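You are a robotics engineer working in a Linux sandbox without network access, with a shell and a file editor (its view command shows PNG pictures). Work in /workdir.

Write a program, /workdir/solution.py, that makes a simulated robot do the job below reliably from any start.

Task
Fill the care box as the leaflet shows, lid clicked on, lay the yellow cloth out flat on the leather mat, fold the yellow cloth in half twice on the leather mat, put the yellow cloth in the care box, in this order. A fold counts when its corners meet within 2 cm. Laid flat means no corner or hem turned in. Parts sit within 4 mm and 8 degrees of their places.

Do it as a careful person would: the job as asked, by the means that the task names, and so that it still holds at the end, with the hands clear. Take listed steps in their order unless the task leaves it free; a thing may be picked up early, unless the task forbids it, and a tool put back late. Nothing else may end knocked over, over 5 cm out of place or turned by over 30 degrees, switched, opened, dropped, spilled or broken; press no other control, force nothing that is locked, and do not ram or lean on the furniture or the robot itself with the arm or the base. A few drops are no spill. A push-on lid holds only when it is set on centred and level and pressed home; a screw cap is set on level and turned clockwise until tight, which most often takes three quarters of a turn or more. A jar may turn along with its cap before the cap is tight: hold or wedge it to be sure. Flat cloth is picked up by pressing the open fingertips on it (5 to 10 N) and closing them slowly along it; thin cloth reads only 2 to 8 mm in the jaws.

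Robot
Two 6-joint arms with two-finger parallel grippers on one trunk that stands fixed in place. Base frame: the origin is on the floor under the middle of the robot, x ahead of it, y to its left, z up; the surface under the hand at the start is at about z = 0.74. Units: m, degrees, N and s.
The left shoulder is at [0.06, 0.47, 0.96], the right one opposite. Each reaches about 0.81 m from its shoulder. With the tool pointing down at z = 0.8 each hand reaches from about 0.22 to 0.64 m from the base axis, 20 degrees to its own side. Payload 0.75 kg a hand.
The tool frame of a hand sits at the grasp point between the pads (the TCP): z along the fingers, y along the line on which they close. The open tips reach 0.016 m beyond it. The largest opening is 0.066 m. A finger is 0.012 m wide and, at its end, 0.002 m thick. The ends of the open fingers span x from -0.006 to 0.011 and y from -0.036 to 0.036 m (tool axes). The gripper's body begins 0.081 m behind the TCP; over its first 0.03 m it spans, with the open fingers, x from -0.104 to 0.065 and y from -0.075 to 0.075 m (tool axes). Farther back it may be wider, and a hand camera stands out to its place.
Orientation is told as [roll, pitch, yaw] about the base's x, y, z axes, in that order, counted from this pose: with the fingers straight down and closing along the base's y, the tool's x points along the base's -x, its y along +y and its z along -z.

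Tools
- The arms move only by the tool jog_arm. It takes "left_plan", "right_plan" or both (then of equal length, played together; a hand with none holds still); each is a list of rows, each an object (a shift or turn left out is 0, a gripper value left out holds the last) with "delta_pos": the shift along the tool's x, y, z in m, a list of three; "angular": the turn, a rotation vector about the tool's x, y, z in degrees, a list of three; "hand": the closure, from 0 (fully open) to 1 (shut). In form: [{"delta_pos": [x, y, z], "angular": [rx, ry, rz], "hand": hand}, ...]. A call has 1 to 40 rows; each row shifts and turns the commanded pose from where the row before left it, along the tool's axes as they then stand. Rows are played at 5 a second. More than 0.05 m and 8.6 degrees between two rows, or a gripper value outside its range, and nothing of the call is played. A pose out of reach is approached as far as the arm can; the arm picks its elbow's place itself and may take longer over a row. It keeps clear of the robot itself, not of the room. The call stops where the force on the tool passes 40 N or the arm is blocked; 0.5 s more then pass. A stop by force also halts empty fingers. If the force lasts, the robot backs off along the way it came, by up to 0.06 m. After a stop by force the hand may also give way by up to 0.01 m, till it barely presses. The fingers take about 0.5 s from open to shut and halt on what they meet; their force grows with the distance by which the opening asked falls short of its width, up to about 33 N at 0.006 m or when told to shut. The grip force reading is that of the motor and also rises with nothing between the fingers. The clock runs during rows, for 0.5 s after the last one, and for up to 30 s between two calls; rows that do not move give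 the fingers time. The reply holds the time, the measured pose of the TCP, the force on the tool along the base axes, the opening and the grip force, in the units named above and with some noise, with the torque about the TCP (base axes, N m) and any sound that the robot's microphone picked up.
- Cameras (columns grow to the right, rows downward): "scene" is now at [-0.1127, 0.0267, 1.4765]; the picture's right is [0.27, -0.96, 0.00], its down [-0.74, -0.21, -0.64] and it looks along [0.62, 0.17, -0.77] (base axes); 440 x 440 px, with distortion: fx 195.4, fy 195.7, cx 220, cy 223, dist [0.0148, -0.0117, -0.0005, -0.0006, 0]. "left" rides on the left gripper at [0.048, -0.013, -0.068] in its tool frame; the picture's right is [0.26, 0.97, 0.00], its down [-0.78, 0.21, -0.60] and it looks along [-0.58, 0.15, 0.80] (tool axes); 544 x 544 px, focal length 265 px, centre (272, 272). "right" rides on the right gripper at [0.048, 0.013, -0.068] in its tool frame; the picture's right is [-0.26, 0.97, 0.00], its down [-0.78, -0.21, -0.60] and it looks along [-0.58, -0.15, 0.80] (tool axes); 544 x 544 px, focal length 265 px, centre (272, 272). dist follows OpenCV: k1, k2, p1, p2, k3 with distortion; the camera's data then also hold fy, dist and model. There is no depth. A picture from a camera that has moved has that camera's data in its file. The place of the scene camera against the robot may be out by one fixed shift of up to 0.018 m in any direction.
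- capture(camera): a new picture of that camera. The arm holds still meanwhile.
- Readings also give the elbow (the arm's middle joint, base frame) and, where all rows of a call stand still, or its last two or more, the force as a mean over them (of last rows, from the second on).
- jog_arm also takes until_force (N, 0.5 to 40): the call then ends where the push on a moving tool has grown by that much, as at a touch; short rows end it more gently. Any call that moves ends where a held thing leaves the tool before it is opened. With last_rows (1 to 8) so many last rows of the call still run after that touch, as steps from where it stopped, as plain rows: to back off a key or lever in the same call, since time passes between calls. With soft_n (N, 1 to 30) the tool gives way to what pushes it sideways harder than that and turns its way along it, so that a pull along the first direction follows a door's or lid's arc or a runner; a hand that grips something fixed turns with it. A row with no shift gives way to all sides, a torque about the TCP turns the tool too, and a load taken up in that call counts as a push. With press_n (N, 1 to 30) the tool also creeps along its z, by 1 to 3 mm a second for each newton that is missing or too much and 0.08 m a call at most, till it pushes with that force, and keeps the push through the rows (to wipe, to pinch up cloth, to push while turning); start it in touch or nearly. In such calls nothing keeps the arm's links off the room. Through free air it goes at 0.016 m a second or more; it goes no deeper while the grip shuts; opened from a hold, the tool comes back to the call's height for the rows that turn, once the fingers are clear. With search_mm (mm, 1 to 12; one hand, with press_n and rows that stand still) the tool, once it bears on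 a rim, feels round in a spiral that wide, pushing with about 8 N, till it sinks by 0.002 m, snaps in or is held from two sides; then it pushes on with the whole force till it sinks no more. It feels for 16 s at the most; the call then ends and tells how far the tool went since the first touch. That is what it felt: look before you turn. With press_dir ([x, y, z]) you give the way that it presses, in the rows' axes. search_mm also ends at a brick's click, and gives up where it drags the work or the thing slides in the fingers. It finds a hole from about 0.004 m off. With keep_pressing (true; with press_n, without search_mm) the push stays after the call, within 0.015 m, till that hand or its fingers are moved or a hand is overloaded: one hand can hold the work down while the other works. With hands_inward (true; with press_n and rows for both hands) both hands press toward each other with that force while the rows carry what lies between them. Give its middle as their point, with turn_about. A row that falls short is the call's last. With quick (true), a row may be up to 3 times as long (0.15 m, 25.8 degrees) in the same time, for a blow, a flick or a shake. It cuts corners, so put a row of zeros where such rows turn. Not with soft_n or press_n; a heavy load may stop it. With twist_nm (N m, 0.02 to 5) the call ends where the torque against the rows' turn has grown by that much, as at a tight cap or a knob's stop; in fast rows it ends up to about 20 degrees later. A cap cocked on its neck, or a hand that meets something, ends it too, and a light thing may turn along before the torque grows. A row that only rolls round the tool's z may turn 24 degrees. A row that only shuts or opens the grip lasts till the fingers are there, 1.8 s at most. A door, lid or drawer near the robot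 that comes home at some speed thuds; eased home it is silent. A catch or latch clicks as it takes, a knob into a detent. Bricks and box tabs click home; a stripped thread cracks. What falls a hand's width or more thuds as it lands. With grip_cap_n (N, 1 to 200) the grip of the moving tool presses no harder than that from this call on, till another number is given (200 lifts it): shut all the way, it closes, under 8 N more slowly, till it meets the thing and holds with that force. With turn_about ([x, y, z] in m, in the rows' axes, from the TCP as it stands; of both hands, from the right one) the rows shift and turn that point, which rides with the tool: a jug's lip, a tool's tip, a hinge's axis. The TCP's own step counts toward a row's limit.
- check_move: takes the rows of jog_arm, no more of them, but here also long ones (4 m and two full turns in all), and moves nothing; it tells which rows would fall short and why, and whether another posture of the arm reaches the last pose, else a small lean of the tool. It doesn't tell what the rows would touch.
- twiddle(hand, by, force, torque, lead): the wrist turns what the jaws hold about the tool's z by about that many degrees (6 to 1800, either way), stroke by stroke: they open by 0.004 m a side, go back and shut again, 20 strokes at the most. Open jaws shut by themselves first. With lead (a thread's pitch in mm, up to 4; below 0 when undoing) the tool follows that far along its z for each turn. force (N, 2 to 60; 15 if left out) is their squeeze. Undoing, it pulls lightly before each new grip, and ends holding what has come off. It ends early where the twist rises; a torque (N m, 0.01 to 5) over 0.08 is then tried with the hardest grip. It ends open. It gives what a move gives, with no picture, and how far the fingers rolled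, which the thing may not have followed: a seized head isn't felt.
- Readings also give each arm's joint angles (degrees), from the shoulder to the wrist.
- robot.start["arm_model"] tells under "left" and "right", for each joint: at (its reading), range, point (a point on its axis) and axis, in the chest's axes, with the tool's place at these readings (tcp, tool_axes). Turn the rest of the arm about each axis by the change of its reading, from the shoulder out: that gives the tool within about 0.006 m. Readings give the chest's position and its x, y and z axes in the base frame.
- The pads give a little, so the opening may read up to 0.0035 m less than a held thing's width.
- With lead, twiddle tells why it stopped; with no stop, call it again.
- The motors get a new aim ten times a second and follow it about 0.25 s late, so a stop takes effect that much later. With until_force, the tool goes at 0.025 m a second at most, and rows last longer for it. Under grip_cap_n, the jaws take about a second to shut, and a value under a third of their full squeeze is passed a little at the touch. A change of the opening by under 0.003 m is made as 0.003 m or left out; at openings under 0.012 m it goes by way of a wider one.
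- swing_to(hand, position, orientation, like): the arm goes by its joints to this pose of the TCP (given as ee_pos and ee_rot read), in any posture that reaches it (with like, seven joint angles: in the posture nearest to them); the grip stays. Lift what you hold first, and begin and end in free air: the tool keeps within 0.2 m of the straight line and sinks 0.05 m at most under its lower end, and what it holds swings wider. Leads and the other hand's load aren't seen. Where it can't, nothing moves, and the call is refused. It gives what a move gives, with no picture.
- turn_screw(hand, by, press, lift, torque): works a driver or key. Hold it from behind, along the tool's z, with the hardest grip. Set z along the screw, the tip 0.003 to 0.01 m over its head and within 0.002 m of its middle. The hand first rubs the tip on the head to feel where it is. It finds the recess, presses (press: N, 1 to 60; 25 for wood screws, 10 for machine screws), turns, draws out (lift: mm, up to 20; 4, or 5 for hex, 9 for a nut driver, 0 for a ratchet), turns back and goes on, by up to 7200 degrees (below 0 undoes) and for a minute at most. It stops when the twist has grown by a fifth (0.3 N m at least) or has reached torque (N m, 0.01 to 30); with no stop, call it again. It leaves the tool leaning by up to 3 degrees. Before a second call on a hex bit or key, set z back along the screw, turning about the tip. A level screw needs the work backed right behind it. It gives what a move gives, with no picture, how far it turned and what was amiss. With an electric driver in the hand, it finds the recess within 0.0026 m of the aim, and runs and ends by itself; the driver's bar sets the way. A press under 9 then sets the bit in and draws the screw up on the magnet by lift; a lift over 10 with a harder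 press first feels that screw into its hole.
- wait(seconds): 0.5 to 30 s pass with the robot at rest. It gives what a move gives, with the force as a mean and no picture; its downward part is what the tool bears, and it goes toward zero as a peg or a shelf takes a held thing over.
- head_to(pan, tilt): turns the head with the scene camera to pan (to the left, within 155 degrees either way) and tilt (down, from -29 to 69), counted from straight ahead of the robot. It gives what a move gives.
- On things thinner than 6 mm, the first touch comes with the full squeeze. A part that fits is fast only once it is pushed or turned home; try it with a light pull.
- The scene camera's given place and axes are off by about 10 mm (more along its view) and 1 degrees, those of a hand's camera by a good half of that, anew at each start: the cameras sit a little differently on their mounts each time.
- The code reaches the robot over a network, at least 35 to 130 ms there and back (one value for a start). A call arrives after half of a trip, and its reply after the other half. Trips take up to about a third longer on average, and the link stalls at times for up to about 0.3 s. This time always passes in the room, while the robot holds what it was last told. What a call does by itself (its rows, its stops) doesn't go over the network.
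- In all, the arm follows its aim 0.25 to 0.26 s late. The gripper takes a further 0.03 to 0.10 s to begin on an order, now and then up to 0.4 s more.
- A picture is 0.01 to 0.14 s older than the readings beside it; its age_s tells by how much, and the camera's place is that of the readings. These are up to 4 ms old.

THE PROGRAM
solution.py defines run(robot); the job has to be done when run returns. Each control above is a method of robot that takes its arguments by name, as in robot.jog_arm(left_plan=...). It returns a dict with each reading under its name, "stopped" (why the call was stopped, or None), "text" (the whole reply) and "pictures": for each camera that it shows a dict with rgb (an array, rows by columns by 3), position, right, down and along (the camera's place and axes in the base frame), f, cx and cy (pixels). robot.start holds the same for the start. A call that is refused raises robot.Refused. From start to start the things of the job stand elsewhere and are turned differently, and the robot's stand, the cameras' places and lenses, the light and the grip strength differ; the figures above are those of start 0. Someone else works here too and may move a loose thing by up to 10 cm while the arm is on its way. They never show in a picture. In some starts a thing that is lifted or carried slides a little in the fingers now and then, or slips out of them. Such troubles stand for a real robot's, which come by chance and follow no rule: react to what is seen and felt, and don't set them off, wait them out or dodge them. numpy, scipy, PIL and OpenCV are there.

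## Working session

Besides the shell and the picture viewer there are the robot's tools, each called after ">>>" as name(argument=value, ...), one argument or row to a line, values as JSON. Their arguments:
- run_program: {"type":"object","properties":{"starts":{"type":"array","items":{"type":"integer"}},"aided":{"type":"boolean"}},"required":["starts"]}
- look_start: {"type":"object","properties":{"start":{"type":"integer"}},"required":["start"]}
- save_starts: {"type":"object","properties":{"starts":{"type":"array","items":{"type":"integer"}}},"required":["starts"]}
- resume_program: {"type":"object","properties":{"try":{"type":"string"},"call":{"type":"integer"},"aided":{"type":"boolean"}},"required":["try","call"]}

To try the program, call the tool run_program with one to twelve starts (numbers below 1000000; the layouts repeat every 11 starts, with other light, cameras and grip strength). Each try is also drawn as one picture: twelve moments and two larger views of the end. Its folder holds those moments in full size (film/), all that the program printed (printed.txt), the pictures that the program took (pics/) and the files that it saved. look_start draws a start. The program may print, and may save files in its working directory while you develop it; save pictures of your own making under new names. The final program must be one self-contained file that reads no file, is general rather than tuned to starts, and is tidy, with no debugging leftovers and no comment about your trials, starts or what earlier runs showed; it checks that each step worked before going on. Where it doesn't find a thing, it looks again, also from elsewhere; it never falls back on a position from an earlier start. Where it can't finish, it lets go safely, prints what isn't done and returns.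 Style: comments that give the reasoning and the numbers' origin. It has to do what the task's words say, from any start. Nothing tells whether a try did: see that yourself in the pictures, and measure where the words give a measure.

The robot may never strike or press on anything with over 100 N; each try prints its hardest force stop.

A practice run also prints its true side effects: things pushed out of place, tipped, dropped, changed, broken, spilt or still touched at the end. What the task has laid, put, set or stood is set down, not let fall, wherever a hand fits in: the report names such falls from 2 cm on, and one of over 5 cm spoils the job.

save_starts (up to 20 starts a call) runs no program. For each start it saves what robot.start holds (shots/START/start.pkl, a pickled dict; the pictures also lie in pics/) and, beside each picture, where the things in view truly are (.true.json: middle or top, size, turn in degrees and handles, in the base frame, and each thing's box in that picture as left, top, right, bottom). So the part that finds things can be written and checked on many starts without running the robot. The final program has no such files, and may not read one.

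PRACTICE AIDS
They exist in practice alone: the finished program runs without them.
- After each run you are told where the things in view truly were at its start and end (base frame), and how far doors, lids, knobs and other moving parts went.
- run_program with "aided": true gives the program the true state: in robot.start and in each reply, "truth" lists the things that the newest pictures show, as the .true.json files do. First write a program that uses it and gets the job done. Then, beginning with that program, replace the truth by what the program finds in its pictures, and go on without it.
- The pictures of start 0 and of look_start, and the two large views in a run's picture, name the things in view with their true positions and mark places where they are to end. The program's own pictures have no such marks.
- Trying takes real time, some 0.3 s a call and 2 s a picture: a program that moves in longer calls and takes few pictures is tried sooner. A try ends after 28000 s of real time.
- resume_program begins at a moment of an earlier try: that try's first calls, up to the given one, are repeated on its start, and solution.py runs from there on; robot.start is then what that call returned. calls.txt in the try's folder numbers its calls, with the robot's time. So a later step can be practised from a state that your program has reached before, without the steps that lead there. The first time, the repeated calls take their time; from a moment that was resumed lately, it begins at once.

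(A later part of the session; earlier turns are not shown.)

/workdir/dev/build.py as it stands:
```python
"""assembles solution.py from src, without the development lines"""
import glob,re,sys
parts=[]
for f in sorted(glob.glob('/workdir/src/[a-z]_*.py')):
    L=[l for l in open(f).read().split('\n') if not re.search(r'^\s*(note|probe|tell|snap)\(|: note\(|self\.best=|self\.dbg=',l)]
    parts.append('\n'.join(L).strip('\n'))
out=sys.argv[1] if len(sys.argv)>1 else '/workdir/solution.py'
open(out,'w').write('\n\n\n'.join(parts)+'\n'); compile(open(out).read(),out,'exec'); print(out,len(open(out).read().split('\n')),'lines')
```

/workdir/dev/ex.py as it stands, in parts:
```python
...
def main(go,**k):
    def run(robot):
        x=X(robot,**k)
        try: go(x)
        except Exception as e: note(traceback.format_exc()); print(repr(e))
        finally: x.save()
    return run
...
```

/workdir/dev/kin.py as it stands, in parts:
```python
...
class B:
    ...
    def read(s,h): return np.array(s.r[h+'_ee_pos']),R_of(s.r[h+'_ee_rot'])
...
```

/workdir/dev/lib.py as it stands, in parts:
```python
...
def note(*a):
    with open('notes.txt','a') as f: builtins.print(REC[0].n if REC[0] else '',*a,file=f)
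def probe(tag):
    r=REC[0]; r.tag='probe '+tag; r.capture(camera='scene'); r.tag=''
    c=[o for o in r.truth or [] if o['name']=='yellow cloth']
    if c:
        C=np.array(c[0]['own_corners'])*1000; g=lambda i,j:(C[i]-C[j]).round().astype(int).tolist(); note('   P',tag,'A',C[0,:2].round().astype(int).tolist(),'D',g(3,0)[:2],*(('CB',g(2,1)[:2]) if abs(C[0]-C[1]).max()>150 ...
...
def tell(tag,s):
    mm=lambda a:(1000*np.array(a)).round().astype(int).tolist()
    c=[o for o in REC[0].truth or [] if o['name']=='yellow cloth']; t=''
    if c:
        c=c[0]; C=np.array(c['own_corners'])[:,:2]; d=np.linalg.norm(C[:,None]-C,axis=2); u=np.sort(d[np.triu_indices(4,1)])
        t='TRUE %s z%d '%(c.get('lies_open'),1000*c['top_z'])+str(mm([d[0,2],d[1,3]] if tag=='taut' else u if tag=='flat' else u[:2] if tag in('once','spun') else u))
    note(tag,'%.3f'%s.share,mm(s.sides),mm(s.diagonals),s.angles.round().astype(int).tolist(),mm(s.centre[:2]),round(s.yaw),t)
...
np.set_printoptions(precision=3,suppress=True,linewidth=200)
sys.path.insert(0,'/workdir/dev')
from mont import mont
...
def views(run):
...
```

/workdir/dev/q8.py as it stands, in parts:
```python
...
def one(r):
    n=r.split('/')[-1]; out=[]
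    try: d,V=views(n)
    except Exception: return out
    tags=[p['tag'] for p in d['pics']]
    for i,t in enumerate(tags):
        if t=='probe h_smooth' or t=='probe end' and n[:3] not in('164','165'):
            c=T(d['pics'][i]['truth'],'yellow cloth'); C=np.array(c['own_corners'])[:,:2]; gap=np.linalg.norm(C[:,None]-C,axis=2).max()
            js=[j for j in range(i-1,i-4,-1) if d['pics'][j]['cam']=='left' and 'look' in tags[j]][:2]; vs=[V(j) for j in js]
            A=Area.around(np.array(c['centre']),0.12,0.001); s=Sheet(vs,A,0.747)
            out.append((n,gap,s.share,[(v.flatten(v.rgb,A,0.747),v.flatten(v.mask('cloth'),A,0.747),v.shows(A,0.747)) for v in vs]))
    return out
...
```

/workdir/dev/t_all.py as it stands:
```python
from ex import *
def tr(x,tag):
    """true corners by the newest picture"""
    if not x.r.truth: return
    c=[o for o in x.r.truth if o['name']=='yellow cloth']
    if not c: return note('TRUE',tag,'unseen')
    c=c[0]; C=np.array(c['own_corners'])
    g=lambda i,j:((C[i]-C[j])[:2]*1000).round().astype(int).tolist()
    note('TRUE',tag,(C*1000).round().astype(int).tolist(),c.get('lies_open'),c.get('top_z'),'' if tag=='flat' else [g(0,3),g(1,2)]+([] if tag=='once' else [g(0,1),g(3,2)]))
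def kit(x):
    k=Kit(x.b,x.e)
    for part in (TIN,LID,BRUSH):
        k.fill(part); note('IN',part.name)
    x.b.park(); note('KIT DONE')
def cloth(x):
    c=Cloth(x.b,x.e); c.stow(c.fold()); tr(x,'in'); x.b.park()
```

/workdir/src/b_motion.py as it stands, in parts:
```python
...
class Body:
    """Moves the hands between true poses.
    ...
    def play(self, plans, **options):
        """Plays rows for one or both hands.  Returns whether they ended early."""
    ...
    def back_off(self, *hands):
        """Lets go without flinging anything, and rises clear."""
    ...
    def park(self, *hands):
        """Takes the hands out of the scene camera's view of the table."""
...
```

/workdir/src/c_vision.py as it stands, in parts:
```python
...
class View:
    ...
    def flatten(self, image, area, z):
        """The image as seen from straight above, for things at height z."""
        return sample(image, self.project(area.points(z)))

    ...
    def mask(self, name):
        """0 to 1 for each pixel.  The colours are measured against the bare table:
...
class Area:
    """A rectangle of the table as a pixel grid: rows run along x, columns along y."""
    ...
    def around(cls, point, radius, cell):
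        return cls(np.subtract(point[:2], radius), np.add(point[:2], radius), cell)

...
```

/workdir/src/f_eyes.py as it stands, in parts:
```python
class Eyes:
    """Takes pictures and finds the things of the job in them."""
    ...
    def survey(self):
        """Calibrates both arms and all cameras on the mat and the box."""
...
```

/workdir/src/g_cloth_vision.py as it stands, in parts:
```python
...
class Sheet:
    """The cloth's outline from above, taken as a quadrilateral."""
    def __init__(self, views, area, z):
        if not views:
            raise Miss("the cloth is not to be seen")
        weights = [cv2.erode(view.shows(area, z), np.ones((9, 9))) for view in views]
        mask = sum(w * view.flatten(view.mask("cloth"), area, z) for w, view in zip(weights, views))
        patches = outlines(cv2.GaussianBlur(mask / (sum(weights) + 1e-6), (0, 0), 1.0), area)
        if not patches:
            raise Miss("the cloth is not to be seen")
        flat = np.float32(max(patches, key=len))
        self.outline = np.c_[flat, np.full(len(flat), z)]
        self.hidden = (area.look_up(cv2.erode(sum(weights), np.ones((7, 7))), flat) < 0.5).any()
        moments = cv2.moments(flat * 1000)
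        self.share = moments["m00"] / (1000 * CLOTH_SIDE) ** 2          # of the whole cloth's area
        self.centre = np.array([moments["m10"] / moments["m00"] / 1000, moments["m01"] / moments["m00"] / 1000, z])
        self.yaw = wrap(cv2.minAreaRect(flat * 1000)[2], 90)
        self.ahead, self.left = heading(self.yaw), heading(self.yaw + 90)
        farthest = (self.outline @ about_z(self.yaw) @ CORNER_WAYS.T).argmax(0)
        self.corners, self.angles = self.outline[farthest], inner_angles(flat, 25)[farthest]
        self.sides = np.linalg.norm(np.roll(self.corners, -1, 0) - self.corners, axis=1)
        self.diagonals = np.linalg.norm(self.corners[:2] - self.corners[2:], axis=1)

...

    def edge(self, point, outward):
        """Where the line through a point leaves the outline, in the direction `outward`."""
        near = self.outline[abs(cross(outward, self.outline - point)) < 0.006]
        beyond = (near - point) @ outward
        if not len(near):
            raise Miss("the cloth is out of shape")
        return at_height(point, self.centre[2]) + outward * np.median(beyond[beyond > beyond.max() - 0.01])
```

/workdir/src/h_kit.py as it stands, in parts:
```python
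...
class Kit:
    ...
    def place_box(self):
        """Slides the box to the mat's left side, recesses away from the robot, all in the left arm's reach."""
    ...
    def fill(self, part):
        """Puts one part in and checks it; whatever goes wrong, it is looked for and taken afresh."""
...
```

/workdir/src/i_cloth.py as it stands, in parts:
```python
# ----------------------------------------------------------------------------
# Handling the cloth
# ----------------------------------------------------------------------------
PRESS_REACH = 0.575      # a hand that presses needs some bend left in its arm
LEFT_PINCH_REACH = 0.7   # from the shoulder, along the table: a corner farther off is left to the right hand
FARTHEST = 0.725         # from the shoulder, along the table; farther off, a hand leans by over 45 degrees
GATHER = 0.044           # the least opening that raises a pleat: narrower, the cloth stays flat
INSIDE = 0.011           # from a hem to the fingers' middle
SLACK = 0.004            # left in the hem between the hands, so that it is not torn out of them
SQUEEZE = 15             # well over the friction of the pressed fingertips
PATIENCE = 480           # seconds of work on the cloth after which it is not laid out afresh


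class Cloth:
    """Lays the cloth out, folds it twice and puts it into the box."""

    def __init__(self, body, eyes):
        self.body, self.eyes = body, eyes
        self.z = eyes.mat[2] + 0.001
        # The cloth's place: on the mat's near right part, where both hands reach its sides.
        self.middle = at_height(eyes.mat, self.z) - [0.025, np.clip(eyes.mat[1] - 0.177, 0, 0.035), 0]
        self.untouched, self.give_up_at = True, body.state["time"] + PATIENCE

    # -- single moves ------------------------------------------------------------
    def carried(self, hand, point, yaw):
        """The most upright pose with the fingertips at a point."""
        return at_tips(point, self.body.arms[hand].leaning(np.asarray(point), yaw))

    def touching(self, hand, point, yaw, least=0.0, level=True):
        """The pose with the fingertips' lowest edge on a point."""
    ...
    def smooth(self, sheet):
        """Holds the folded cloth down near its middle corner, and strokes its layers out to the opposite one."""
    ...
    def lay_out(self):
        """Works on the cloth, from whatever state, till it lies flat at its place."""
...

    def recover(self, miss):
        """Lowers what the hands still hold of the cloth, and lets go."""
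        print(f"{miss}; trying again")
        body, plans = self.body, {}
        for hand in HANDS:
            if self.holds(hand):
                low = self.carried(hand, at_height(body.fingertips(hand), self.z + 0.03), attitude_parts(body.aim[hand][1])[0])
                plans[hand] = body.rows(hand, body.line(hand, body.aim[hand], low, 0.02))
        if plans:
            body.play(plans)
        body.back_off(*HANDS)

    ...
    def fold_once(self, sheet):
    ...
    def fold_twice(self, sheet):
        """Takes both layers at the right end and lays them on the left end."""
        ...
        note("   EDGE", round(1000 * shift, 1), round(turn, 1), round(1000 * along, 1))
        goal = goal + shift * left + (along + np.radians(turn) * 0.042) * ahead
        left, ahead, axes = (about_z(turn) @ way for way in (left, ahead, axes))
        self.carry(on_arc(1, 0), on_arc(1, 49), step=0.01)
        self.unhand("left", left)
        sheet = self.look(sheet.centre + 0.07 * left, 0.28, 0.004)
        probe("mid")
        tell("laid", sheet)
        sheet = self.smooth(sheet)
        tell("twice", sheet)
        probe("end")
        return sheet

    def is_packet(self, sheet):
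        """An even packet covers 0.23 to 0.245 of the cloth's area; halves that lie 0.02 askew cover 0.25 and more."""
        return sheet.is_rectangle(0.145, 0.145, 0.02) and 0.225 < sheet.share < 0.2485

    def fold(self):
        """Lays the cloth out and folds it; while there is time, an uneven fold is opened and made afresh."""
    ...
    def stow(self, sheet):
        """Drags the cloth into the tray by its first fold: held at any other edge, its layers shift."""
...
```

```bash
cd /workdir; python3 - <<'E'
def edit(f,pairs):
    s=open(f).read()
    for a,b in pairs:
        assert s.count(a)==1,(s.count(a),a)
        s=s.replace(a,b)
    open(f,'w').write(s)
edit('/workdir/src/g_cloth_vision.py',[('''        self.outline = np.c_[flat, np.full(len(flat), z)]
''','''        self.outline, self.view, self.area = np.c_[flat, np.full(len(flat), z)], views[-1], area
'''),('''    def edge(self, point, outward):''','''    def is_creased(self):
        """Well inside the outline, a crease is over a tenth darker than what lies round it; a gentle wave is not."""
        view, area, z = self.view, self.area, self.centre[2]
        cloth = np.float32(view.flatten(view.mask("cloth"), area, z) > 0.5)
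        light = np.float32(cloth * np.log(view.flatten(view.rgb, area, z)[..., 1] + 5.0))
        near, far = (cv2.GaussianBlur(light, (0, 0), blur) / (cv2.GaussianBlur(cloth, (0, 0), blur) + 1e-6)
                     for blur in (0.002 / area.cell, 0.008 / area.cell))
        depth = area.cell * cv2.distanceTransform(np.uint8(cv2.morphologyEx(cloth, cv2.MORPH_CLOSE, np.ones((9, 9)))), cv2.DIST_L2, 3)
        note("   crease", round(float(np.max((far - near)[depth > 0.022], initial=0)), 3))
        return (far - near > 0.095)[depth > 0.022].any()

    def edge(self, point, outward):''')])
edit('/workdir/src/i_cloth.py',[('''        sheet = self.smooth(sheet)
        tell("twice", sheet)
''','''        sheet = self.smooth(sheet)
        if sheet.is_creased():
            probe("creased")
            sheet = self.smooth(sheet)
        tell("twice", sheet)
'''),('0.225 < sheet.share < 0.2485','0.225 < sheet.share < 0.2485 and not sheet.is_creased()')])
open('/workdir/src/z_run.py','w').write('''# ----------------------------------------------------------------------------
# The job
# ----------------------------------------------------------------------------
def run(robot):
    body = Body(robot)
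    eyes = Eyes(body)
    to_do, cloth = ["the tin", "the lid", "the brush", "folding the cloth evenly", "the cloth into the box"], None
    try:
        eyes.survey()
        kit = Kit(body, eyes)
        for part in (TIN, LID, BRUSH):
            kit.fill(part)
            to_do.pop(0)
        cloth = Cloth(body, eyes)
        sheet = cloth.fold()
        if cloth.is_packet(sheet):
            to_do.pop(0)
        kit.place_box()                         # it may have been moved meanwhile
        cloth.stow(sheet)
        to_do.pop()
    except (Trouble, Miss, robot.Refused) as trouble:
        print(f"Stopped: {trouble}.")
        if cloth:
            cloth.put_down()
        else:
            body.back_off(*HANDS)
    body.park()
    print(f"Not done: {', '.join(to_do)}." if to_do else "The job is done.")
''')
edit('/workdir/src/i_cloth.py',[('''    def recover(self, miss):
        """Lowers what the hands still hold of the cloth, and lets go."""
        print(f"{miss}; trying again")
''','''    def recover(self, miss):
        print(f"{miss}; trying again")
        self.put_down()

    def put_down(self):
        """Lowers what the hands still hold of the cloth, and lets go."""
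''')])
E
cat > dev/t_z6.py <<'E'
from t_all import *
class Done(BaseException): pass
def go(x):
    c=Cloth(x.b,x.e); b=x.b; play=b.play; c.give_up_at=9999
    def timed(*a,**k):
        if b.state['time']>585: raise Done
        return play(*a,**k)
    b.play=timed
    try:
        Kit(x.b,x.e).place_box()
        for _ in range(3):
            try:
                s=c.lay_out(); note('FLAT',b.state['time'])
                if _ : return
                s=c.fold_twice(c.fold_once(s)); note('PACKET',c.is_packet(s),b.state['time'])
            except Miss as m: c.recover(m)
    except Done: note('time up')
E
cat > solution.py <<'E'
import sys; sys.path.insert(0,'/workdir/dev')
from t_z6 import *
run=main(go)
E
python3 dev/build.py /tmp/sol.py; python3 - <<'E'
import sys; sys.path.insert(0,'/workdir/dev')
from lib import *
import lib
lib.note=print
d,V=views('165_start25'); tags=[p['tag'] for p in d['pics']]; i=tags.index('probe h_smooth')
s=Sheet([V(i-2),V(i-1)],Area.around(np.array([0.39,0.25,0.74]),0.168,0.001),0.747); print(s.share,s.is_creased())
E
python3 -m pyflakes /tmp/sol.py 2>&1 | head; sed -n '/def untangle/,/def draw_back/p' src/i_cloth.py
```

```text
/tmp/sol.py 2386 lines
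   crease 0.141
0.24322820852740745 True
python3.13: No module named pyflakes
    def untangle(self, sheet):
        """Gets hold of two neighbouring corners of a cloth that shows none.

        Held by any point, the cloth hangs with a corner lowest, and held by that one, with the opposite one lowest.
        Held by both of these, it hangs with the other two lowest.
        """
        body, outward = self.body, heading(60)
        end, inside = at_height(sheet.outline[np.argmax(sheet.outline @ outward)], self.z), 0.04
        if norm((end - body.arms["left"].shoulder)[:2]) > LEFT_PINCH_REACH - 0.04:
            self.take_tip("right", end, outward)
            tips, end = body.fingertips("right"), at_height([0.38, 0.02], self.z)
            self.bring("right", (tips + 0.04 * UP, 60), (end + 0.02 * UP, 60))
            self.let_go(["right"], 0.03, 0.0)
        body.park("right")
        for enough in (0.33, 0.28, 0.28, 0.28):         # trailed, the diagonal of 0.42 shows 0.29 to 0.36
            self.take_tip("left", end, outward, inside)
            end, outward = self.trail(), heading(-90)
            length = norm((end - body.fingertips("left"))[:2])
            note("   trailed", round(1000 * length))
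            probe("trail")
            if length > enough:
                break
            self.let_go(["left"], 0.03, 0.0)
            inside = 0.027 if length > 0.22 else 0.04
        else:
            raise Miss("the cloth stays tangled")
        self.take_tip("right", end, outward)
        apart = max(norm(body.fingertips("left") - body.fingertips("right")) - 0.01, 0.3)

        def both(ahead, height):
            return {hand: self.carried(hand, self.middle + [ahead, side * apart / 2 - 0.06, height], -90 * side)
                    for hand, side in zip(HANDS, (1, -1))}

        self.carry(both(-0.04, 0.12), both(0.02, 0.27), both(0.16, 0.26), both(0.16, 0.2), both(0.09, 0.18),
                   both(-0.01, 0.15), both(-0.09, 0.09), both(-0.14, 0.02), step=0.025)
        self.let_go(["left"], 0.03, 0.0)
        body.park("left")
        probe("triangle")
        outline = self.rough_look(park=False).outline   # well inside the two corners, the pinch takes the upper one alone
        self.take_tip("left", at_height(outline[np.argmax(outline[:, 0])], self.z), heading(0), 0.045)
        probe("apex")
        return {"left": -45, "right": 45}

    def get_pair(self):
        """Gets hold of two neighbouring corners, however the cloth lies.  Returns the hands' yaws, and their grips' slack."""
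        sheet, heaped, self.untouched = self.rough_look(), self.untouched, False
        note("rough", sheet.centre, round(sheet.share, 2), heaped)
        # A folded cloth's outline has corners that are none of its own; the first heap's or a spread one's has not.
        if heaped or sheet.share > 0.7:
            tips = self.corners("right" if sheet.centre[1] < self.middle[1] - 0.16 else "left", sheet.centre)
            pairs = [(left, right) for left, right in zip(tips, tips[1:] + tips[:1])
                     if (0.15 if heaped else 0.25) < norm(right - left) < 0.32 and -120 < bearing(right - left) < -10]
            pair = min(pairs, key=lambda pair: pair[0][0] + pair[1][0], default=None)
            if pair and norm((pair[0] - self.body.arms["left"].shoulder)[:2]) < LEFT_PINCH_REACH:
                return self.take_pair(*pair, slope=0.02 * heaped), SLACK
        return self.untangle(sheet), 0.035

    def spread(self, yaws, slack):
        """Lifts the cloth by two neighbouring corners and lays it on the mat, towards the robot."""
        body = self.body
        note("   yaws", yaws)
        apart = CLOTH_SIDE - 2 * (INSIDE + 0.002) - slack
        edge = self.middle - [CLOTH_SIDE / 2, 0, 0]

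        def both(ahead, height, aside=0.0, narrower=0.0):
            return {hand: self.carried(hand, edge + [ahead, aside + side * (apart - narrower) / 2, height], yaws[hand])
                    for hand, side in zip(HANDS, (1, -1))}

        aside = min(np.mean([body.fingertips(hand)[1] for hand in HANDS]) - edge[1], 0)
        self.carry({hand: raised(body.aim[hand], 0.05) for hand in HANDS},
                   both(0.065, 0.26, 0.8 * aside, 0.03), both(0.105, 0.36, 0.45 * aside, 0.01), step=0.025)
        for shakes in range(3):
            if shakes:
                self.carry(both(0.0, 0.1), both(0.065, 0.26, 0, 0.01), both(0.105, 0.36, 0, 0.01), step=0.025)
                self.carry(*[both(0.13, 0.325, 0, 0.01), both(0.105, 0.36, 0, 0.01)] * 4, step=0.045)
            self.carry(both(0.245, 0.31), step=0.025)
            self.carry(both(0.29, 0.275), both(0.17, 0.19), both(0.05, 0.1), both(-0.018, 0.055), both(-0.04, 0.02))
            lying = self.rough_look(park=False).share
            note("   lying", round(lying, 2))
            if lying > 0.38:                    # the hands hide a third to a half of an open cloth
                break
        else:                                   # bunched up under the hands, it would slide off the table
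            self.carry(both(0.0, 0.08), both(0.12, 0.04))
            raise Miss("the cloth did not open")
        body.set_opening(HANDS, 0.03, 2)
        body.move_both(both(-0.046, 0.03), both(-0.04, 0.08), step=0.015)
        body.set_opening(HANDS, MAX_OPEN, grip_cap_n=200)

    def draw_back(self):
```

```bash
cd /workdir && cat solution.py && cat dev/t_z6.py && ls runs | tail -3
```

```text
import sys; sys.path.insert(0,'/workdir/dev')
from t_z6 import *
run=main(go)
from t_all import *
class Done(BaseException): pass
def go(x):
    c=Cloth(x.b,x.e); b=x.b; play=b.play; c.give_up_at=9999
    def timed(*a,**k):
        if b.state['time']>585: raise Done
        return play(*a,**k)
    b.play=timed
    try:
        Kit(x.b,x.e).place_box()
        for _ in range(3):
            try:
                s=c.lay_out(); note('FLAT',b.state['time'])
                if _ : return
                s=c.fold_twice(c.fold_once(s)); note('PACKET',c.is_packet(s),b.state['time'])
            except Miss as m: c.recover(m)
    except Done: note('time up')
165_start32
165_start5
165_start9
```

>>> run_program(
  starts=[5,9,16,23,25,26,29,31,2,24,27,32],
  aided=true,
)

```text
start 5: the program ran to its end; ended at 586 s after 362 calls; force stops 0; side effects: care cloth is still touched; picture: runs/166_start5/film.png
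truly, at the start (base frame, m): care box middle [0.471, 0.415, 0.753], turned -11.0 degrees; polish tin middle [0.521, -0.056, 0.759], turned 172.0 degrees; polish brush middle [0.608, -0.087, 0.757], turned 102.0 degrees; polish tin lid middle [0.522, -0.142, 0.745], turned 95.0 degrees; yellow cloth middle [0.389, -0.132, 0.758], its own corners [[0.358, -0.022, 0.741], [0.364, -0.124, 0.741], [0.49, -0.228, 0.741], [0.319, -0.151, 0.741]], 24% lying open; leather mat top [0.455, 0.195, 0.742], turned -90.0 degrees; care box top [0.464, 0.378, 0.747], turned -11.0 degrees; drip pan middle [0.315, -0.26, 0.745], turned -90.0 degrees; drip pan middle [0.41, -0.26, 0.745], turned -90.0 degrees; drip pan middle [0.315, -0.355, 0.745], turned -90.0 degrees; drip pan middle [0.5, -0.307, 0.745], turned -90.0 degrees; drip pan middle [0.41, -0.355, 0.745], turned -90.0 degrees; short candle arm middle [0.585, -0.32, 0.767], turned -90.0 degrees
truly, at the end (base frame, m): care box middle [0.449, 0.504, 0.751], turned -91.0 degrees; polish tin middle [0.521, -0.056, 0.759], turned 172.0 degrees; polish brush middle [0.608, -0.087, 0.757], turned 102.0 degrees; polish tin lid middle [0.522, -0.142, 0.745], turned 95.0 degrees; yellow cloth middle [0.412, 0.252, 0.754], its own corners [[0.408, 0.14, 0.743], [0.453, 0.117, 0.748], [0.322, 0.224, 0.747], [0.343, 0.317, 0.744]], 32% lying open; leather mat top [0.455, 0.195, 0.742], turned -90.0 degrees; care box top [0.412, 0.504, 0.745], turned -91.0 degrees; drip pan middle [0.315, -0.355, 0.745], turned -90.0 degrees; drip pan middle [0.41, -0.355, 0.745], turned -90.0 degrees; long candle arm middle [0.31, -0.595, 0.769], turned -90.0 degrees; drip pan middle [0.315, -0.26, 0.745], turned -90.0 degrees; drip pan middle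 [0.41, -0.26, 0.745], turned -90.0 degrees; drip pan middle [0.5, -0.307, 0.745], turned -90.0 degrees; candlestick foot middle [0.49, -0.595, 0.819], turned -90.0 degrees; short candle arm middle [0.585, -0.32, 0.767], turned -90.0 degrees

start 9: the program ran to its end; ended at 591 s after 347 calls; force stops 0; side effects: care cloth is still touched; picture: runs/166_start9/film.png
truly, at the start (base frame, m): care box middle [0.414, 0.419, 0.753], turned 177.0 degrees; polish tin middle [0.59, -0.036, 0.759], turned -91.0 degrees; polish brush middle [0.645, -0.203, 0.757], turned -90.0 degrees; polish tin lid middle [0.522, -0.143, 0.745], turned 49.0 degrees; yellow cloth middle [0.389, -0.132, 0.758], its own corners [[0.358, -0.022, 0.741], [0.364, -0.124, 0.741], [0.49, -0.229, 0.741], [0.319, -0.151, 0.741]], 24% lying open; leather mat top [0.455, 0.195, 0.742], turned -90.0 degrees; care box top [0.416, 0.456, 0.746], turned 177.0 degrees; long candle arm middle [0.31, -0.595, 0.769], turned -90.0 degrees; candlestick foot middle [0.49, -0.595, 0.819], turned -90.0 degrees; care kit leaflet middle [0.771, 0.144, 0.873], turned -89.0 degrees; drip pan middle [0.41, -0.355, 0.745], turned -90.0 degrees; drip pan middle [0.315, -0.355, 0.745], turned -90.0 degrees
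truly, at the end (base frame, m): care box middle [0.443, 0.502, 0.751], turned -90.0 degrees; polish tin middle [0.59, -0.036, 0.759], turned -91.0 degrees; polish brush middle [0.645, -0.203, 0.757], turned -90.0 degrees; polish tin lid middle [0.522, -0.143, 0.745], turned 49.0 degrees; yellow cloth middle [0.321, 0.088, 0.751], its own corners [[0.35, 0.034, 0.743], [0.315, 0.252, 0.743], [0.463, 0.065, 0.746], [0.322, -0.062, 0.741]], 44% lying open; leather mat top [0.455, 0.195, 0.742], turned -90.0 degrees; care box top [0.406, 0.502, 0.745], turned -90.0 degrees; drip pan middle [0.315, -0.26, 0.745], turned -90.0 degrees; drip pan middle [0.41, -0.26, 0.745], turned -90.0 degrees; drip pan middle [0.315, -0.355, 0.745], turned -90.0 degrees; drip pan middle [0.41, -0.355, 0.745], turned -90.0 degrees; drip pan middle [0.5, -0.307, 0.745], turned -90.0 degrees; short candle arm middle [0.585, -0.32, 0.767], turned -90.0 degrees

start 16: the program ran to its end; ended at 585 s after 356 calls; force stops 0; side effects: care cloth is still touched; picture: runs/166_start16/film.png
truly, at the start (base frame, m): care box middle [0.472, 0.415, 0.753], turned -11.0 degrees; polish tin middle [0.521, -0.056, 0.759], turned 172.0 degrees; polish brush middle [0.608, -0.088, 0.757], turned 102.0 degrees; polish tin lid middle [0.521, -0.142, 0.745], turned 95.0 degrees; yellow cloth middle [0.389, -0.132, 0.758], its own corners [[0.358, -0.022, 0.741], [0.364, -0.124, 0.741], [0.49, -0.229, 0.741], [0.319, -0.151, 0.741]], 24% lying open; leather mat top [0.455, 0.195, 0.742], turned -90.0 degrees; care box top [0.465, 0.378, 0.747], turned -11.0 degrees; drip pan middle [0.315, -0.26, 0.745], turned -90.0 degrees; drip pan middle [0.41, -0.26, 0.745],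 turned -90.0 degrees
truly, at the end (base frame, m): care box middle [0.448, 0.502, 0.751], turned -91.0 degrees; polish tin middle [0.521, -0.056, 0.759], turned 172.0 degrees; polish brush middle [0.608, -0.088, 0.757], turned 102.0 degrees; polish tin lid middle [0.521, -0.142, 0.745], turned 95.0 degrees; yellow cloth middle [0.417, 0.246, 0.755], its own corners [[0.444, 0.076, 0.753], [0.352, 0.182, 0.743], [0.381, 0.308, 0.773], [0.387, 0.213, 0.756]], 32% lying open; leather mat top [0.455, 0.195, 0.742], turned -90.0 degrees; care box top [0.411, 0.503, 0.745], turned -91.0 degrees; drip pan middle [0.315, -0.355, 0.745], turned -90.0 degrees; drip pan middle [0.41, -0.355, 0.745], turned -90.0 degrees; long candle arm middle [0.31, -0.595, 0.769], turned -90.0 degrees; drip pan middle [0.315, -0.26, 0.745], turned -90.0 degrees; drip pan middle [0.41, -0.26, 0.745], turned -90.0 degrees; care kit leaflet middle [0.821, 0.157, 0.873], turned -92.0 degrees; drip pan middle [0.5, -0.307, 0.745], turned -90.0 degrees; candlestick foot middle [0.49, -0.595, 0.819], turned -90.0 degrees; short candle arm middle [0.585, -0.32, 0.767], turned -90.0 degrees

start 23: the program ran to its end; ended at 585 s after 380 calls; force stops 0; side effects: care cloth is still touched; picture: runs/166_start23/film.png
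truly, at the start (base frame, m): care box middle [0.424, 0.459, 0.752], turned 81.0 degrees; polish tin middle [0.517, -0.023, 0.759], turned -69.0 degrees; polish brush middle [0.651, -0.134, 0.757], turned 77.0 degrees; polish tin lid middle [0.557, -0.11, 0.745], turned 173.0 degrees; yellow cloth middle [0.389, -0.132, 0.758], its own corners [[0.358, -0.022, 0.741], [0.364, -0.124, 0.741], [0.49, -0.228, 0.741], [0.319, -0.151, 0.741]], 24% lying open; leather mat top [0.455, 0.195, 0.742], turned -90.0 degrees; care box top [0.461, 0.453, 0.746], turned 81.0 degrees; drip pan middle [0.315, -0.26, 0.745], turned -90.0 degrees; drip pan middle [0.41, -0.26, 0.745], turned -90.0 degrees; drip pan middle [0.315, -0.355, 0.745], turned -90.0 degrees
truly, at the end (base frame, m): care box middle [0.458, 0.503, 0.751], turned -92.0 degrees; polish tin middle [0.517, -0.023, 0.759], turned -69.0 degrees; polish brush middle [0.651, -0.134, 0.757], turned 77.0 degrees; polish tin lid middle [0.557, -0.11, 0.745], turned 173.0 degrees; yellow cloth middle [0.402, 0.162, 0.752], its own corners [[0.418, 0.296, 0.774], [0.414, 0.166, 0.742], [0.39, -0.013, 0.741], [0.331, 0.093, 0.748]], 34% lying open; leather mat top [0.455, 0.195, 0.742], turned -90.0 degrees; care box top [0.421, 0.504, 0.745], turned -92.0 degrees; drip pan middle [0.41, -0.26, 0.745], turned -90.0 degrees; drip pan middle [0.315, -0.26, 0.745], turned -90.0 degrees; drip pan middle [0.5, -0.307, 0.745], turned -90.0 degrees; drip pan middle [0.315, -0.355, 0.745], turned -90.0 degrees; short candle arm middle [0.585, -0.32, 0.767], turned -90.0 degrees; care kit leaflet middle [0.821, 0.238, 0.873], turned -90.0 degrees

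start 25: the program ran to its end; ended at 590 s after 339 calls; force stops 0; side effects: none; picture: runs/166_start25/film.png
truly, at the start (base frame, m): care box middle [0.387, 0.442, 0.752], turned -178.0 degrees; polish tin middle [0.661, 0.179, 0.76], turned -9.0 degrees; polish brush middle [0.559, -0.066, 0.757], turned -2.0 degrees; polish tin lid middle [0.614, -0.151, 0.745], turned 100.0 degrees; yellow cloth middle [0.389, -0.132, 0.758], its own corners [[0.358, -0.022, 0.741], [0.364, -0.124, 0.741], [0.49, -0.229, 0.741], [0.319, -0.151, 0.741]], 24% lying open; leather mat top [0.455, 0.195, 0.742], turned -90.0 degrees; care box top [0.385, 0.479, 0.746], turned -178.0 degrees; drip pan middle [0.315, -0.26, 0.745], turned -90.0 degrees; drip pan middle [0.41, -0.26, 0.745], turned -90.0 degrees
truly, at the end (base frame, m): care box middle [0.457, 0.502, 0.751], turned -90.0 degrees; polish tin middle [0.661, 0.179, 0.76], turned -9.0 degrees; polish brush middle [0.559, -0.066, 0.757], turned -2.0 degrees; polish tin lid middle [0.614, -0.151, 0.745], turned 100.0 degrees; yellow cloth middle [0.391, 0.186, 0.752], its own corners [[0.388, 0.046, 0.746], [0.448, 0.104, 0.756], [0.423, 0.36, 0.772], [0.447, 0.131, 0.743]], 31% lying open; leather mat top [0.455, 0.195, 0.742], turned -90.0 degrees; care box top [0.42, 0.502, 0.745], turned -90.0 degrees; drip pan middle [0.315, -0.355, 0.745], turned -90.0 degrees; drip pan middle [0.41, -0.26, 0.745], turned -90.0 degrees; drip pan middle [0.41, -0.355, 0.745], turned -90.0 degrees; drip pan middle [0.315, -0.26, 0.745], turned -90.0 degrees; long candle arm middle [0.31, -0.595, 0.769], turned -90.0 degrees; drip pan middle [0.5, -0.307, 0.745], turned -90.0 degrees; candlestick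 foot middle [0.49, -0.595, 0.819], turned -90.0 degrees; care kit leaflet middle [0.813, 0.159, 0.873], turned -87.0 degrees; short candle arm middle [0.585, -0.32, 0.767], turned -90.0 degrees

start 26: the program ran to its end; ended at 600 s after 360 calls; force stops 0; side effects: care cloth is still touched; picture: runs/166_start26/film.png
truly, at the start (base frame, m): care box middle [0.489, 0.428, 0.752], turned -101.0 degrees; polish tin middle [0.465, -0.044, 0.759], turned -2.0 degrees; polish brush middle [0.68, -0.155, 0.757], turned -9.0 degrees; polish tin lid middle [0.568, -0.142, 0.745], turned 91.0 degrees; yellow cloth middle [0.389, -0.132, 0.758], its own corners [[0.358, -0.022, 0.741], [0.364, -0.124, 0.741], [0.49, -0.229, 0.741], [0.319, -0.151, 0.741]], 24% lying open; leather mat top [0.455, 0.195, 0.742], turned -90.0 degrees; care box top [0.453, 0.435, 0.746], turned -101.0 degrees; long candle arm middle [0.31, -0.595, 0.769], turned -90.0 degrees; candlestick foot middle [0.49, -0.595, 0.819], turned -90.0 degrees; drip pan middle [0.315, -0.355, 0.745], turned -90.0 degrees; drip pan middle [0.41, -0.355, 0.745], turned -90.0 degrees; care kit leaflet middle [0.796, 0.173, 0.873], turned -96.0 degrees; candlestick leaflet middle [0.779, -0.595, 0.873], turned -90.0 degrees
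truly, at the end (base frame, m): care box middle [0.443, 0.503, 0.751], turned -90.0 degrees; polish tin middle [0.465, -0.044, 0.759], turned -2.0 degrees; polish brush middle [0.68, -0.155, 0.757], turned -9.0 degrees; polish tin lid middle [0.568, -0.142, 0.745], turned 91.0 degrees; yellow cloth middle [0.405, 0.221, 0.754], its own corners [[0.408, 0.264, 0.744], [0.378, 0.095, 0.751], [0.442, 0.079, 0.749], [0.443, 0.261, 0.743]], 28% lying open; leather mat top [0.455, 0.195, 0.742], turned -90.0 degrees; care box top [0.406, 0.503, 0.745], turned -90.0 degrees; drip pan middle [0.315, -0.355, 0.745], turned -90.0 degrees; drip pan middle [0.41, -0.355, 0.745], turned -90.0 degrees; long candle arm middle [0.31, -0.595, 0.769], turned -90.0 degrees; drip pan middle [0.315, -0.26, 0.745], turned -90.0 degrees; drip pan middle [0.41, -0.26, 0.745], turned -90.0 degrees; drip pan middle [0.5, -0.307, 0.745], turned -90.0 degrees; care kit leaflet middle [0.796, 0.173, 0.873], turned -96.0 degrees; candlestick foot middle [0.49, -0.595, 0.819], turned -90.0 degrees; short candle arm middle [0.585, -0.32, 0.767], turned -90.0 degrees

start 29: the program ran to its end; ended at 585 s after 361 calls; force stops 0; side effects: care cloth is still touched; picture: runs/166_start29/film.png
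truly, at the start (base frame, m): care box middle [0.454, 0.416, 0.753], turned 59.0 degrees; polish tin middle [0.493, -0.046, 0.759], turned -85.0 degrees; polish brush middle [0.628, -0.075, 0.757], turned -74.0 degrees; polish tin lid middle [0.661, 0.113, 0.747], turned 31.0 degrees; yellow cloth middle [0.389, -0.132, 0.758], its own corners [[0.358, -0.022, 0.741], [0.364, -0.124, 0.741], [0.49, -0.229, 0.741], [0.319, -0.151, 0.741]], 24% lying open; leather mat top [0.455, 0.195, 0.742], turned -90.0 degrees; care box top [0.486, 0.397, 0.747], turned 59.0 degrees; long candle arm middle [0.31, -0.595, 0.769], turned -90.0 degrees; candlestick foot middle [0.49, -0.595, 0.819], turned -90.0 degrees; drip pan middle [0.41, -0.355, 0.745], turned -90.0 degrees; drip pan middle [0.315, -0.355, 0.745], turned -90.0 degrees
truly, at the end (base frame, m): care box middle [0.439, 0.502, 0.751], turned -90.0 degrees; polish tin middle [0.493, -0.046, 0.759], turned -85.0 degrees; polish brush middle [0.628, -0.075, 0.757], turned -74.0 degrees; polish tin lid middle [0.661, 0.113, 0.747], turned 31.0 degrees; yellow cloth middle [0.385, 0.18, 0.749], its own corners [[0.445, 0.333, 0.748], [0.373, 0.286, 0.745], [0.406, 0.026, 0.743], [0.442, 0.042, 0.743]], 41% lying open; leather mat top [0.455, 0.195, 0.742], turned -90.0 degrees; care box top [0.402, 0.502, 0.745], turned -90.0 degrees; drip pan middle [0.315, -0.355, 0.745], turned -90.0 degrees; drip pan middle [0.41, -0.355, 0.745], turned -90.0 degrees; long candle arm middle [0.31, -0.595, 0.769], turned -90.0 degrees; drip pan middle [0.315, -0.26, 0.745], turned -90.0 degrees; drip pan middle [0.41, -0.26, 0.745], turned -90.0 degrees; drip pan middle [0.5, -0.307, 0.745], turned -90.0 degrees; care kit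 leaflet middle [0.809, 0.185, 0.873], turned -90.0 degrees; candlestick foot middle [0.49, -0.595, 0.819], turned -90.0 degrees; short candle arm middle [0.585, -0.32, 0.767], turned -90.0 degrees

start 31: the program ran to its end; ended at 587 s after 370 calls; force stops 0; side effects: none; picture: runs/166_start31/film.png
truly, at the start (base frame, m): care box middle [0.414, 0.419, 0.753], turned 177.0 degrees; polish tin middle [0.59, -0.036, 0.759], turned -91.0 degrees; polish brush middle [0.645, -0.203, 0.757], turned -90.0 degrees; polish tin lid middle [0.522, -0.143, 0.745], turned 49.0 degrees; yellow cloth middle [0.389, -0.132, 0.758], its own corners [[0.358, -0.022, 0.741], [0.364, -0.124, 0.741], [0.49, -0.228, 0.741], [0.319, -0.151, 0.741]], 24% lying open; leather mat top [0.455, 0.195, 0.742], turned -90.0 degrees; care box top [0.416, 0.456, 0.746], turned 177.0 degrees; drip pan middle [0.315, -0.26, 0.745], turned -90.0 degrees; drip pan middle [0.41, -0.26, 0.745], turned -90.0 degrees; drip pan middle [0.315, -0.355, 0.745], turned -90.0 degrees; drip pan middle [0.5, -0.307, 0.745], turned -90.0 degrees; drip pan middle [0.41, -0.355, 0.745], turned -90.0 degrees; care kit leaflet middle [0.77, 0.144, 0.873], turned -89.0 degrees; short candle arm middle [0.585, -0.32, 0.767], turned -90.0 degrees
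truly, at the end (base frame, m): care box middle [0.445, 0.503, 0.751], turned -90.0 degrees; polish tin middle [0.59, -0.036, 0.759], turned -91.0 degrees; polish brush middle [0.645, -0.203, 0.757], turned -90.0 degrees; polish tin lid middle [0.522, -0.143, 0.745], turned 49.0 degrees; yellow cloth middle [0.424, 0.237, 0.753], its own corners [[0.395, 0.304, 0.744], [0.373, 0.239, 0.743], [0.49, 0.077, 0.758], [0.349, 0.167, 0.753]], 28% lying open; leather mat top [0.455, 0.195, 0.742], turned -90.0 degrees; care box top [0.408, 0.503, 0.745], turned -90.0 degrees; care kit leaflet middle [0.77, 0.144, 0.873], turned -89.0 degrees; drip pan middle [0.315, -0.355, 0.745], turned -90.0 degrees; drip pan middle [0.41, -0.355, 0.745], turned -90.0 degrees; long candle arm middle [0.31, -0.595, 0.769], turned -90.0 degrees; drip pan middle [0.315, -0.26, 0.745], turned -90.0 degrees; drip pan middle [0.41, -0.26, 0.745], turned -90.0 degrees; drip pan middle [0.5, -0.307, 0.745], turned -90.0 degrees; candlestick foot middle [0.49, -0.595, 0.819], turned -90.0 degrees; short candle arm middle [0.585, -0.32, 0.767], turned -90.0 degrees

start 2: the program ran to its end; ended at 588 s after 343 calls; force stops 0; side effects: care cloth is still touched; picture: runs/166_start2/film.png
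truly, at the start (base frame, m): care box middle [0.457, 0.382, 0.753], turned 84.0 degrees; polish tin middle [0.476, -0.088, 0.759], turned -104.0 degrees; polish brush middle [0.615, -0.075, 0.757], turned -3.0 degrees; polish tin lid middle [0.607, -0.167, 0.745], turned 68.0 degrees; yellow cloth middle [0.389, -0.132, 0.758], its own corners [[0.358, -0.022, 0.741], [0.364, -0.124, 0.741], [0.49, -0.229, 0.741], [0.319, -0.151, 0.741]], 24% lying open; leather mat top [0.455, 0.195, 0.742], turned -90.0 degrees; care box top [0.494, 0.378, 0.747], turned 84.0 degrees; drip pan middle [0.315, -0.26, 0.745], turned -90.0 degrees; drip pan middle [0.41, -0.26, 0.745], turned -90.0 degrees; drip pan middle [0.5, -0.307, 0.745], turned -90.0 degrees; drip pan middle [0.315, -0.355, 0.745], turned -90.0 degrees; drip pan middle [0.41, -0.355, 0.745], turned -90.0 degrees; short candle arm middle [0.585, -0.32, 0.767], turned -90.0 degrees
truly, at the end (base frame, m): care box middle [0.44, 0.5, 0.751], turned -91.0 degrees; polish tin middle [0.476, -0.088, 0.759], turned -104.0 degrees; polish brush middle [0.615, -0.075, 0.757], turned -3.0 degrees; polish tin lid middle [0.607, -0.167, 0.745], turned 68.0 degrees; yellow cloth middle [0.413, 0.187, 0.754], its own corners [[0.427, 0.197, 0.745], [0.391, 0.017, 0.752], [0.408, 0.191, 0.743], [0.413, 0.346, 0.743]], 51% lying open; leather mat top [0.455, 0.195, 0.742], turned -90.0 degrees; care box top [0.403, 0.501, 0.745], turned -91.0 degrees; drip pan middle [0.315, -0.355, 0.745], turned -90.0 degrees; drip pan middle [0.41, -0.355, 0.745], turned -90.0 degrees; long candle arm middle [0.31, -0.595, 0.769], turned -90.0 degrees; drip pan middle [0.315, -0.26, 0.745], turned -90.0 degrees; drip pan middle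 [0.41, -0.26, 0.745], turned -90.0 degrees; drip pan middle [0.5, -0.307, 0.745], turned -90.0 degrees; candlestick foot middle [0.49, -0.595, 0.819], turned -90.0 degrees; care kit leaflet middle [0.798, 0.187, 0.873], turned -89.0 degrees; short candle arm middle [0.585, -0.32, 0.767], turned -90.0 degrees

start 24: the program ran to its end; ended at 586 s after 355 calls; force stops 0; side effects: none; picture: runs/166_start24/film.png
truly, at the start (base frame, m): care box middle [0.457, 0.382, 0.753], turned 84.0 degrees; polish tin middle [0.476, -0.088, 0.759], turned -104.0 degrees; polish brush middle [0.615, -0.075, 0.757], turned -3.0 degrees; polish tin lid middle [0.607, -0.167, 0.745], turned 68.0 degrees; yellow cloth middle [0.389, -0.132, 0.758], its own corners [[0.358, -0.022, 0.741], [0.364, -0.124, 0.741], [0.49, -0.229, 0.741], [0.319, -0.151, 0.741]], 24% lying open; leather mat top [0.455, 0.195, 0.742], turned -90.0 degrees; care box top [0.494, 0.378, 0.747], turned 84.0 degrees; drip pan middle [0.315, -0.26, 0.745], turned -90.0 degrees; drip pan middle [0.41, -0.26, 0.745], turned -90.0 degrees; drip pan middle [0.315, -0.355, 0.745], turned -90.0 degrees
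truly, at the end (base frame, m): care box middle [0.44, 0.501, 0.751], turned -90.0 degrees; polish tin middle [0.476, -0.088, 0.759], turned -104.0 degrees; polish brush middle [0.615, -0.075, 0.757], turned -3.0 degrees; polish tin lid middle [0.607, -0.167, 0.745], turned 68.0 degrees; yellow cloth middle [0.4, 0.18, 0.757], its own corners [[0.469, 0.092, 0.745], [0.412, 0.083, 0.759], [0.422, 0.369, 0.746], [0.324, 0.126, 0.755]], 29% lying open; leather mat top [0.455, 0.195, 0.742], turned -90.0 degrees; care box top [0.403, 0.501, 0.745], turned -90.0 degrees; drip pan middle [0.315, -0.355, 0.745], turned -90.0 degrees; drip pan middle [0.41, -0.355, 0.745], turned -90.0 degrees; long candle arm middle [0.31, -0.595, 0.769], turned -90.0 degrees; drip pan middle [0.315, -0.26, 0.745], turned -90.0 degrees; drip pan middle [0.41, -0.26, 0.745], turned -90.0 degrees; drip pan middle [0.5, -0.307, 0.745], turned -90.0 degrees; care kit leaflet middle [0.798, 0.187, 0.873], turned -89.0 degrees; candlestick foot middle [0.49, -0.595, 0.819], turned -90.0 degrees; short candle arm middle [0.585, -0.32, 0.767], turned -90.0 degrees

start 27: the program ran to its end; ended at 585 s after 352 calls; force stops 0; side effects: none; picture: runs/166_start27/film.png
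truly, at the start (base frame, m): care box middle [0.471, 0.415, 0.753], turned -11.0 degrees; polish tin middle [0.521, -0.056, 0.759], turned 172.0 degrees; polish brush middle [0.608, -0.087, 0.757], turned 102.0 degrees; polish tin lid middle [0.522, -0.142, 0.745], turned 95.0 degrees; yellow cloth middle [0.389, -0.132, 0.758], its own corners [[0.358, -0.022, 0.741], [0.364, -0.124, 0.741], [0.49, -0.228, 0.741], [0.319, -0.151, 0.741]], 24% lying open; leather mat top [0.455, 0.195, 0.742], turned -90.0 degrees; care box top [0.464, 0.378, 0.747], turned -11.0 degrees; drip pan middle [0.315, -0.26, 0.745], turned -90.0 degrees; drip pan middle [0.41, -0.26, 0.745], turned -90.0 degrees; drip pan middle [0.315, -0.355, 0.745], turned -90.0 degrees; drip pan middle [0.41, -0.355, 0.745], turned -90.0 degrees; drip pan middle [0.5, -0.307, 0.745], turned -90.0 degrees
truly, at the end (base frame, m): care box middle [0.451, 0.503, 0.751], turned -91.0 degrees; polish tin middle [0.506, -0.063, 0.759], turned 173.0 degrees; polish brush middle [0.608, -0.087, 0.757], turned 102.0 degrees; polish tin lid middle [0.522, -0.142, 0.745], turned 95.0 degrees; yellow cloth middle [0.337, 0.05, 0.75], its own corners [[0.367, 0.242, 0.744], [0.401, 0.078, 0.742], [0.26, -0.08, 0.759], [0.316, -0.038, 0.753]], 35% lying open; leather mat top [0.455, 0.195, 0.742], turned -90.0 degrees; care box top [0.414, 0.503, 0.745], turned -91.0 degrees; drip pan middle [0.315, -0.355, 0.745], turned -90.0 degrees; drip pan middle [0.41, -0.355, 0.745], turned -90.0 degrees; long candle arm middle [0.31, -0.595, 0.769], turned -90.0 degrees; drip pan middle [0.315, -0.26, 0.745], turned -90.0 degrees; drip pan middle [0.41, -0.26, 0.745], turned -90.0 degrees; drip pan middle [0.5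, -0.307, 0.745], turned -90.0 degrees; candlestick foot middle [0.49, -0.595, 0.819], turned -90.0 degrees; short candle arm middle [0.585, -0.32, 0.767], turned -90.0 degrees

start 32: the program ran to its end; ended at 589 s after 351 calls; force stops 1, the hardest at 40 N; side effects: none; picture: runs/166_start32/film.png
truly, at the start (base frame, m): care box middle [0.491, 0.42, 0.753], turned -123.0 degrees; polish tin middle [0.479, -0.052, 0.759], turned 141.0 degrees; polish brush middle [0.599, -0.077, 0.757], turned -94.0 degrees; polish tin lid middle [0.688, -0.198, 0.745], turned -65.0 degrees; yellow cloth middle [0.389, -0.132, 0.758], its own corners [[0.358, -0.022, 0.741], [0.364, -0.124, 0.741], [0.49, -0.229, 0.741], [0.319, -0.151, 0.741]], 24% lying open; leather mat top [0.455, 0.195, 0.742], turned -90.0 degrees; care box top [0.46, 0.441, 0.746], turned -123.0 degrees; long candle arm middle [0.31, -0.595, 0.769], turned -90.0 degrees; candlestick foot middle [0.49, -0.595, 0.819], turned -90.0 degrees
truly, at the end (base frame, m): care box middle [0.451, 0.503, 0.751], turned -90.0 degrees; polish tin middle [0.479, -0.052, 0.759], turned 141.0 degrees; polish brush middle [0.599, -0.077, 0.757], turned -94.0 degrees; polish tin lid middle [0.688, -0.198, 0.745], turned -65.0 degrees; yellow cloth middle [0.307, 0.055, 0.747], its own corners [[0.441, 0.06, 0.747], [0.246, -0.047, 0.747], [0.434, 0.038, 0.753], [0.256, 0.246, 0.76]], 43% lying open; leather mat top [0.455, 0.195, 0.742], turned -90.0 degrees; care box top [0.414, 0.503, 0.745], turned -90.0 degrees; drip pan middle [0.315, -0.355, 0.745], turned -90.0 degrees; flat offcut middle [0.265, 0.752, 0.888], turned -173.0 degrees; drip pan middle [0.41, -0.355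, 0.745], turned -90.0 degrees; long candle arm middle [0.31, -0.595, 0.769], turned -90.0 degrees; drip pan middle [0.315, -0.26, 0.745], turned -90.0 degrees; drip pan middle [0.41, -0.26, 0.745], turned -90.0 degrees; drip pan middle [0.5, -0.307, 0.745], turned -90.0 degrees; large forged hook middle [0.07, 0.73, 0.883], turned -172.0 degrees; candlestick foot middle [0.49, -0.595, 0.819], turned -90.0 degrees
```

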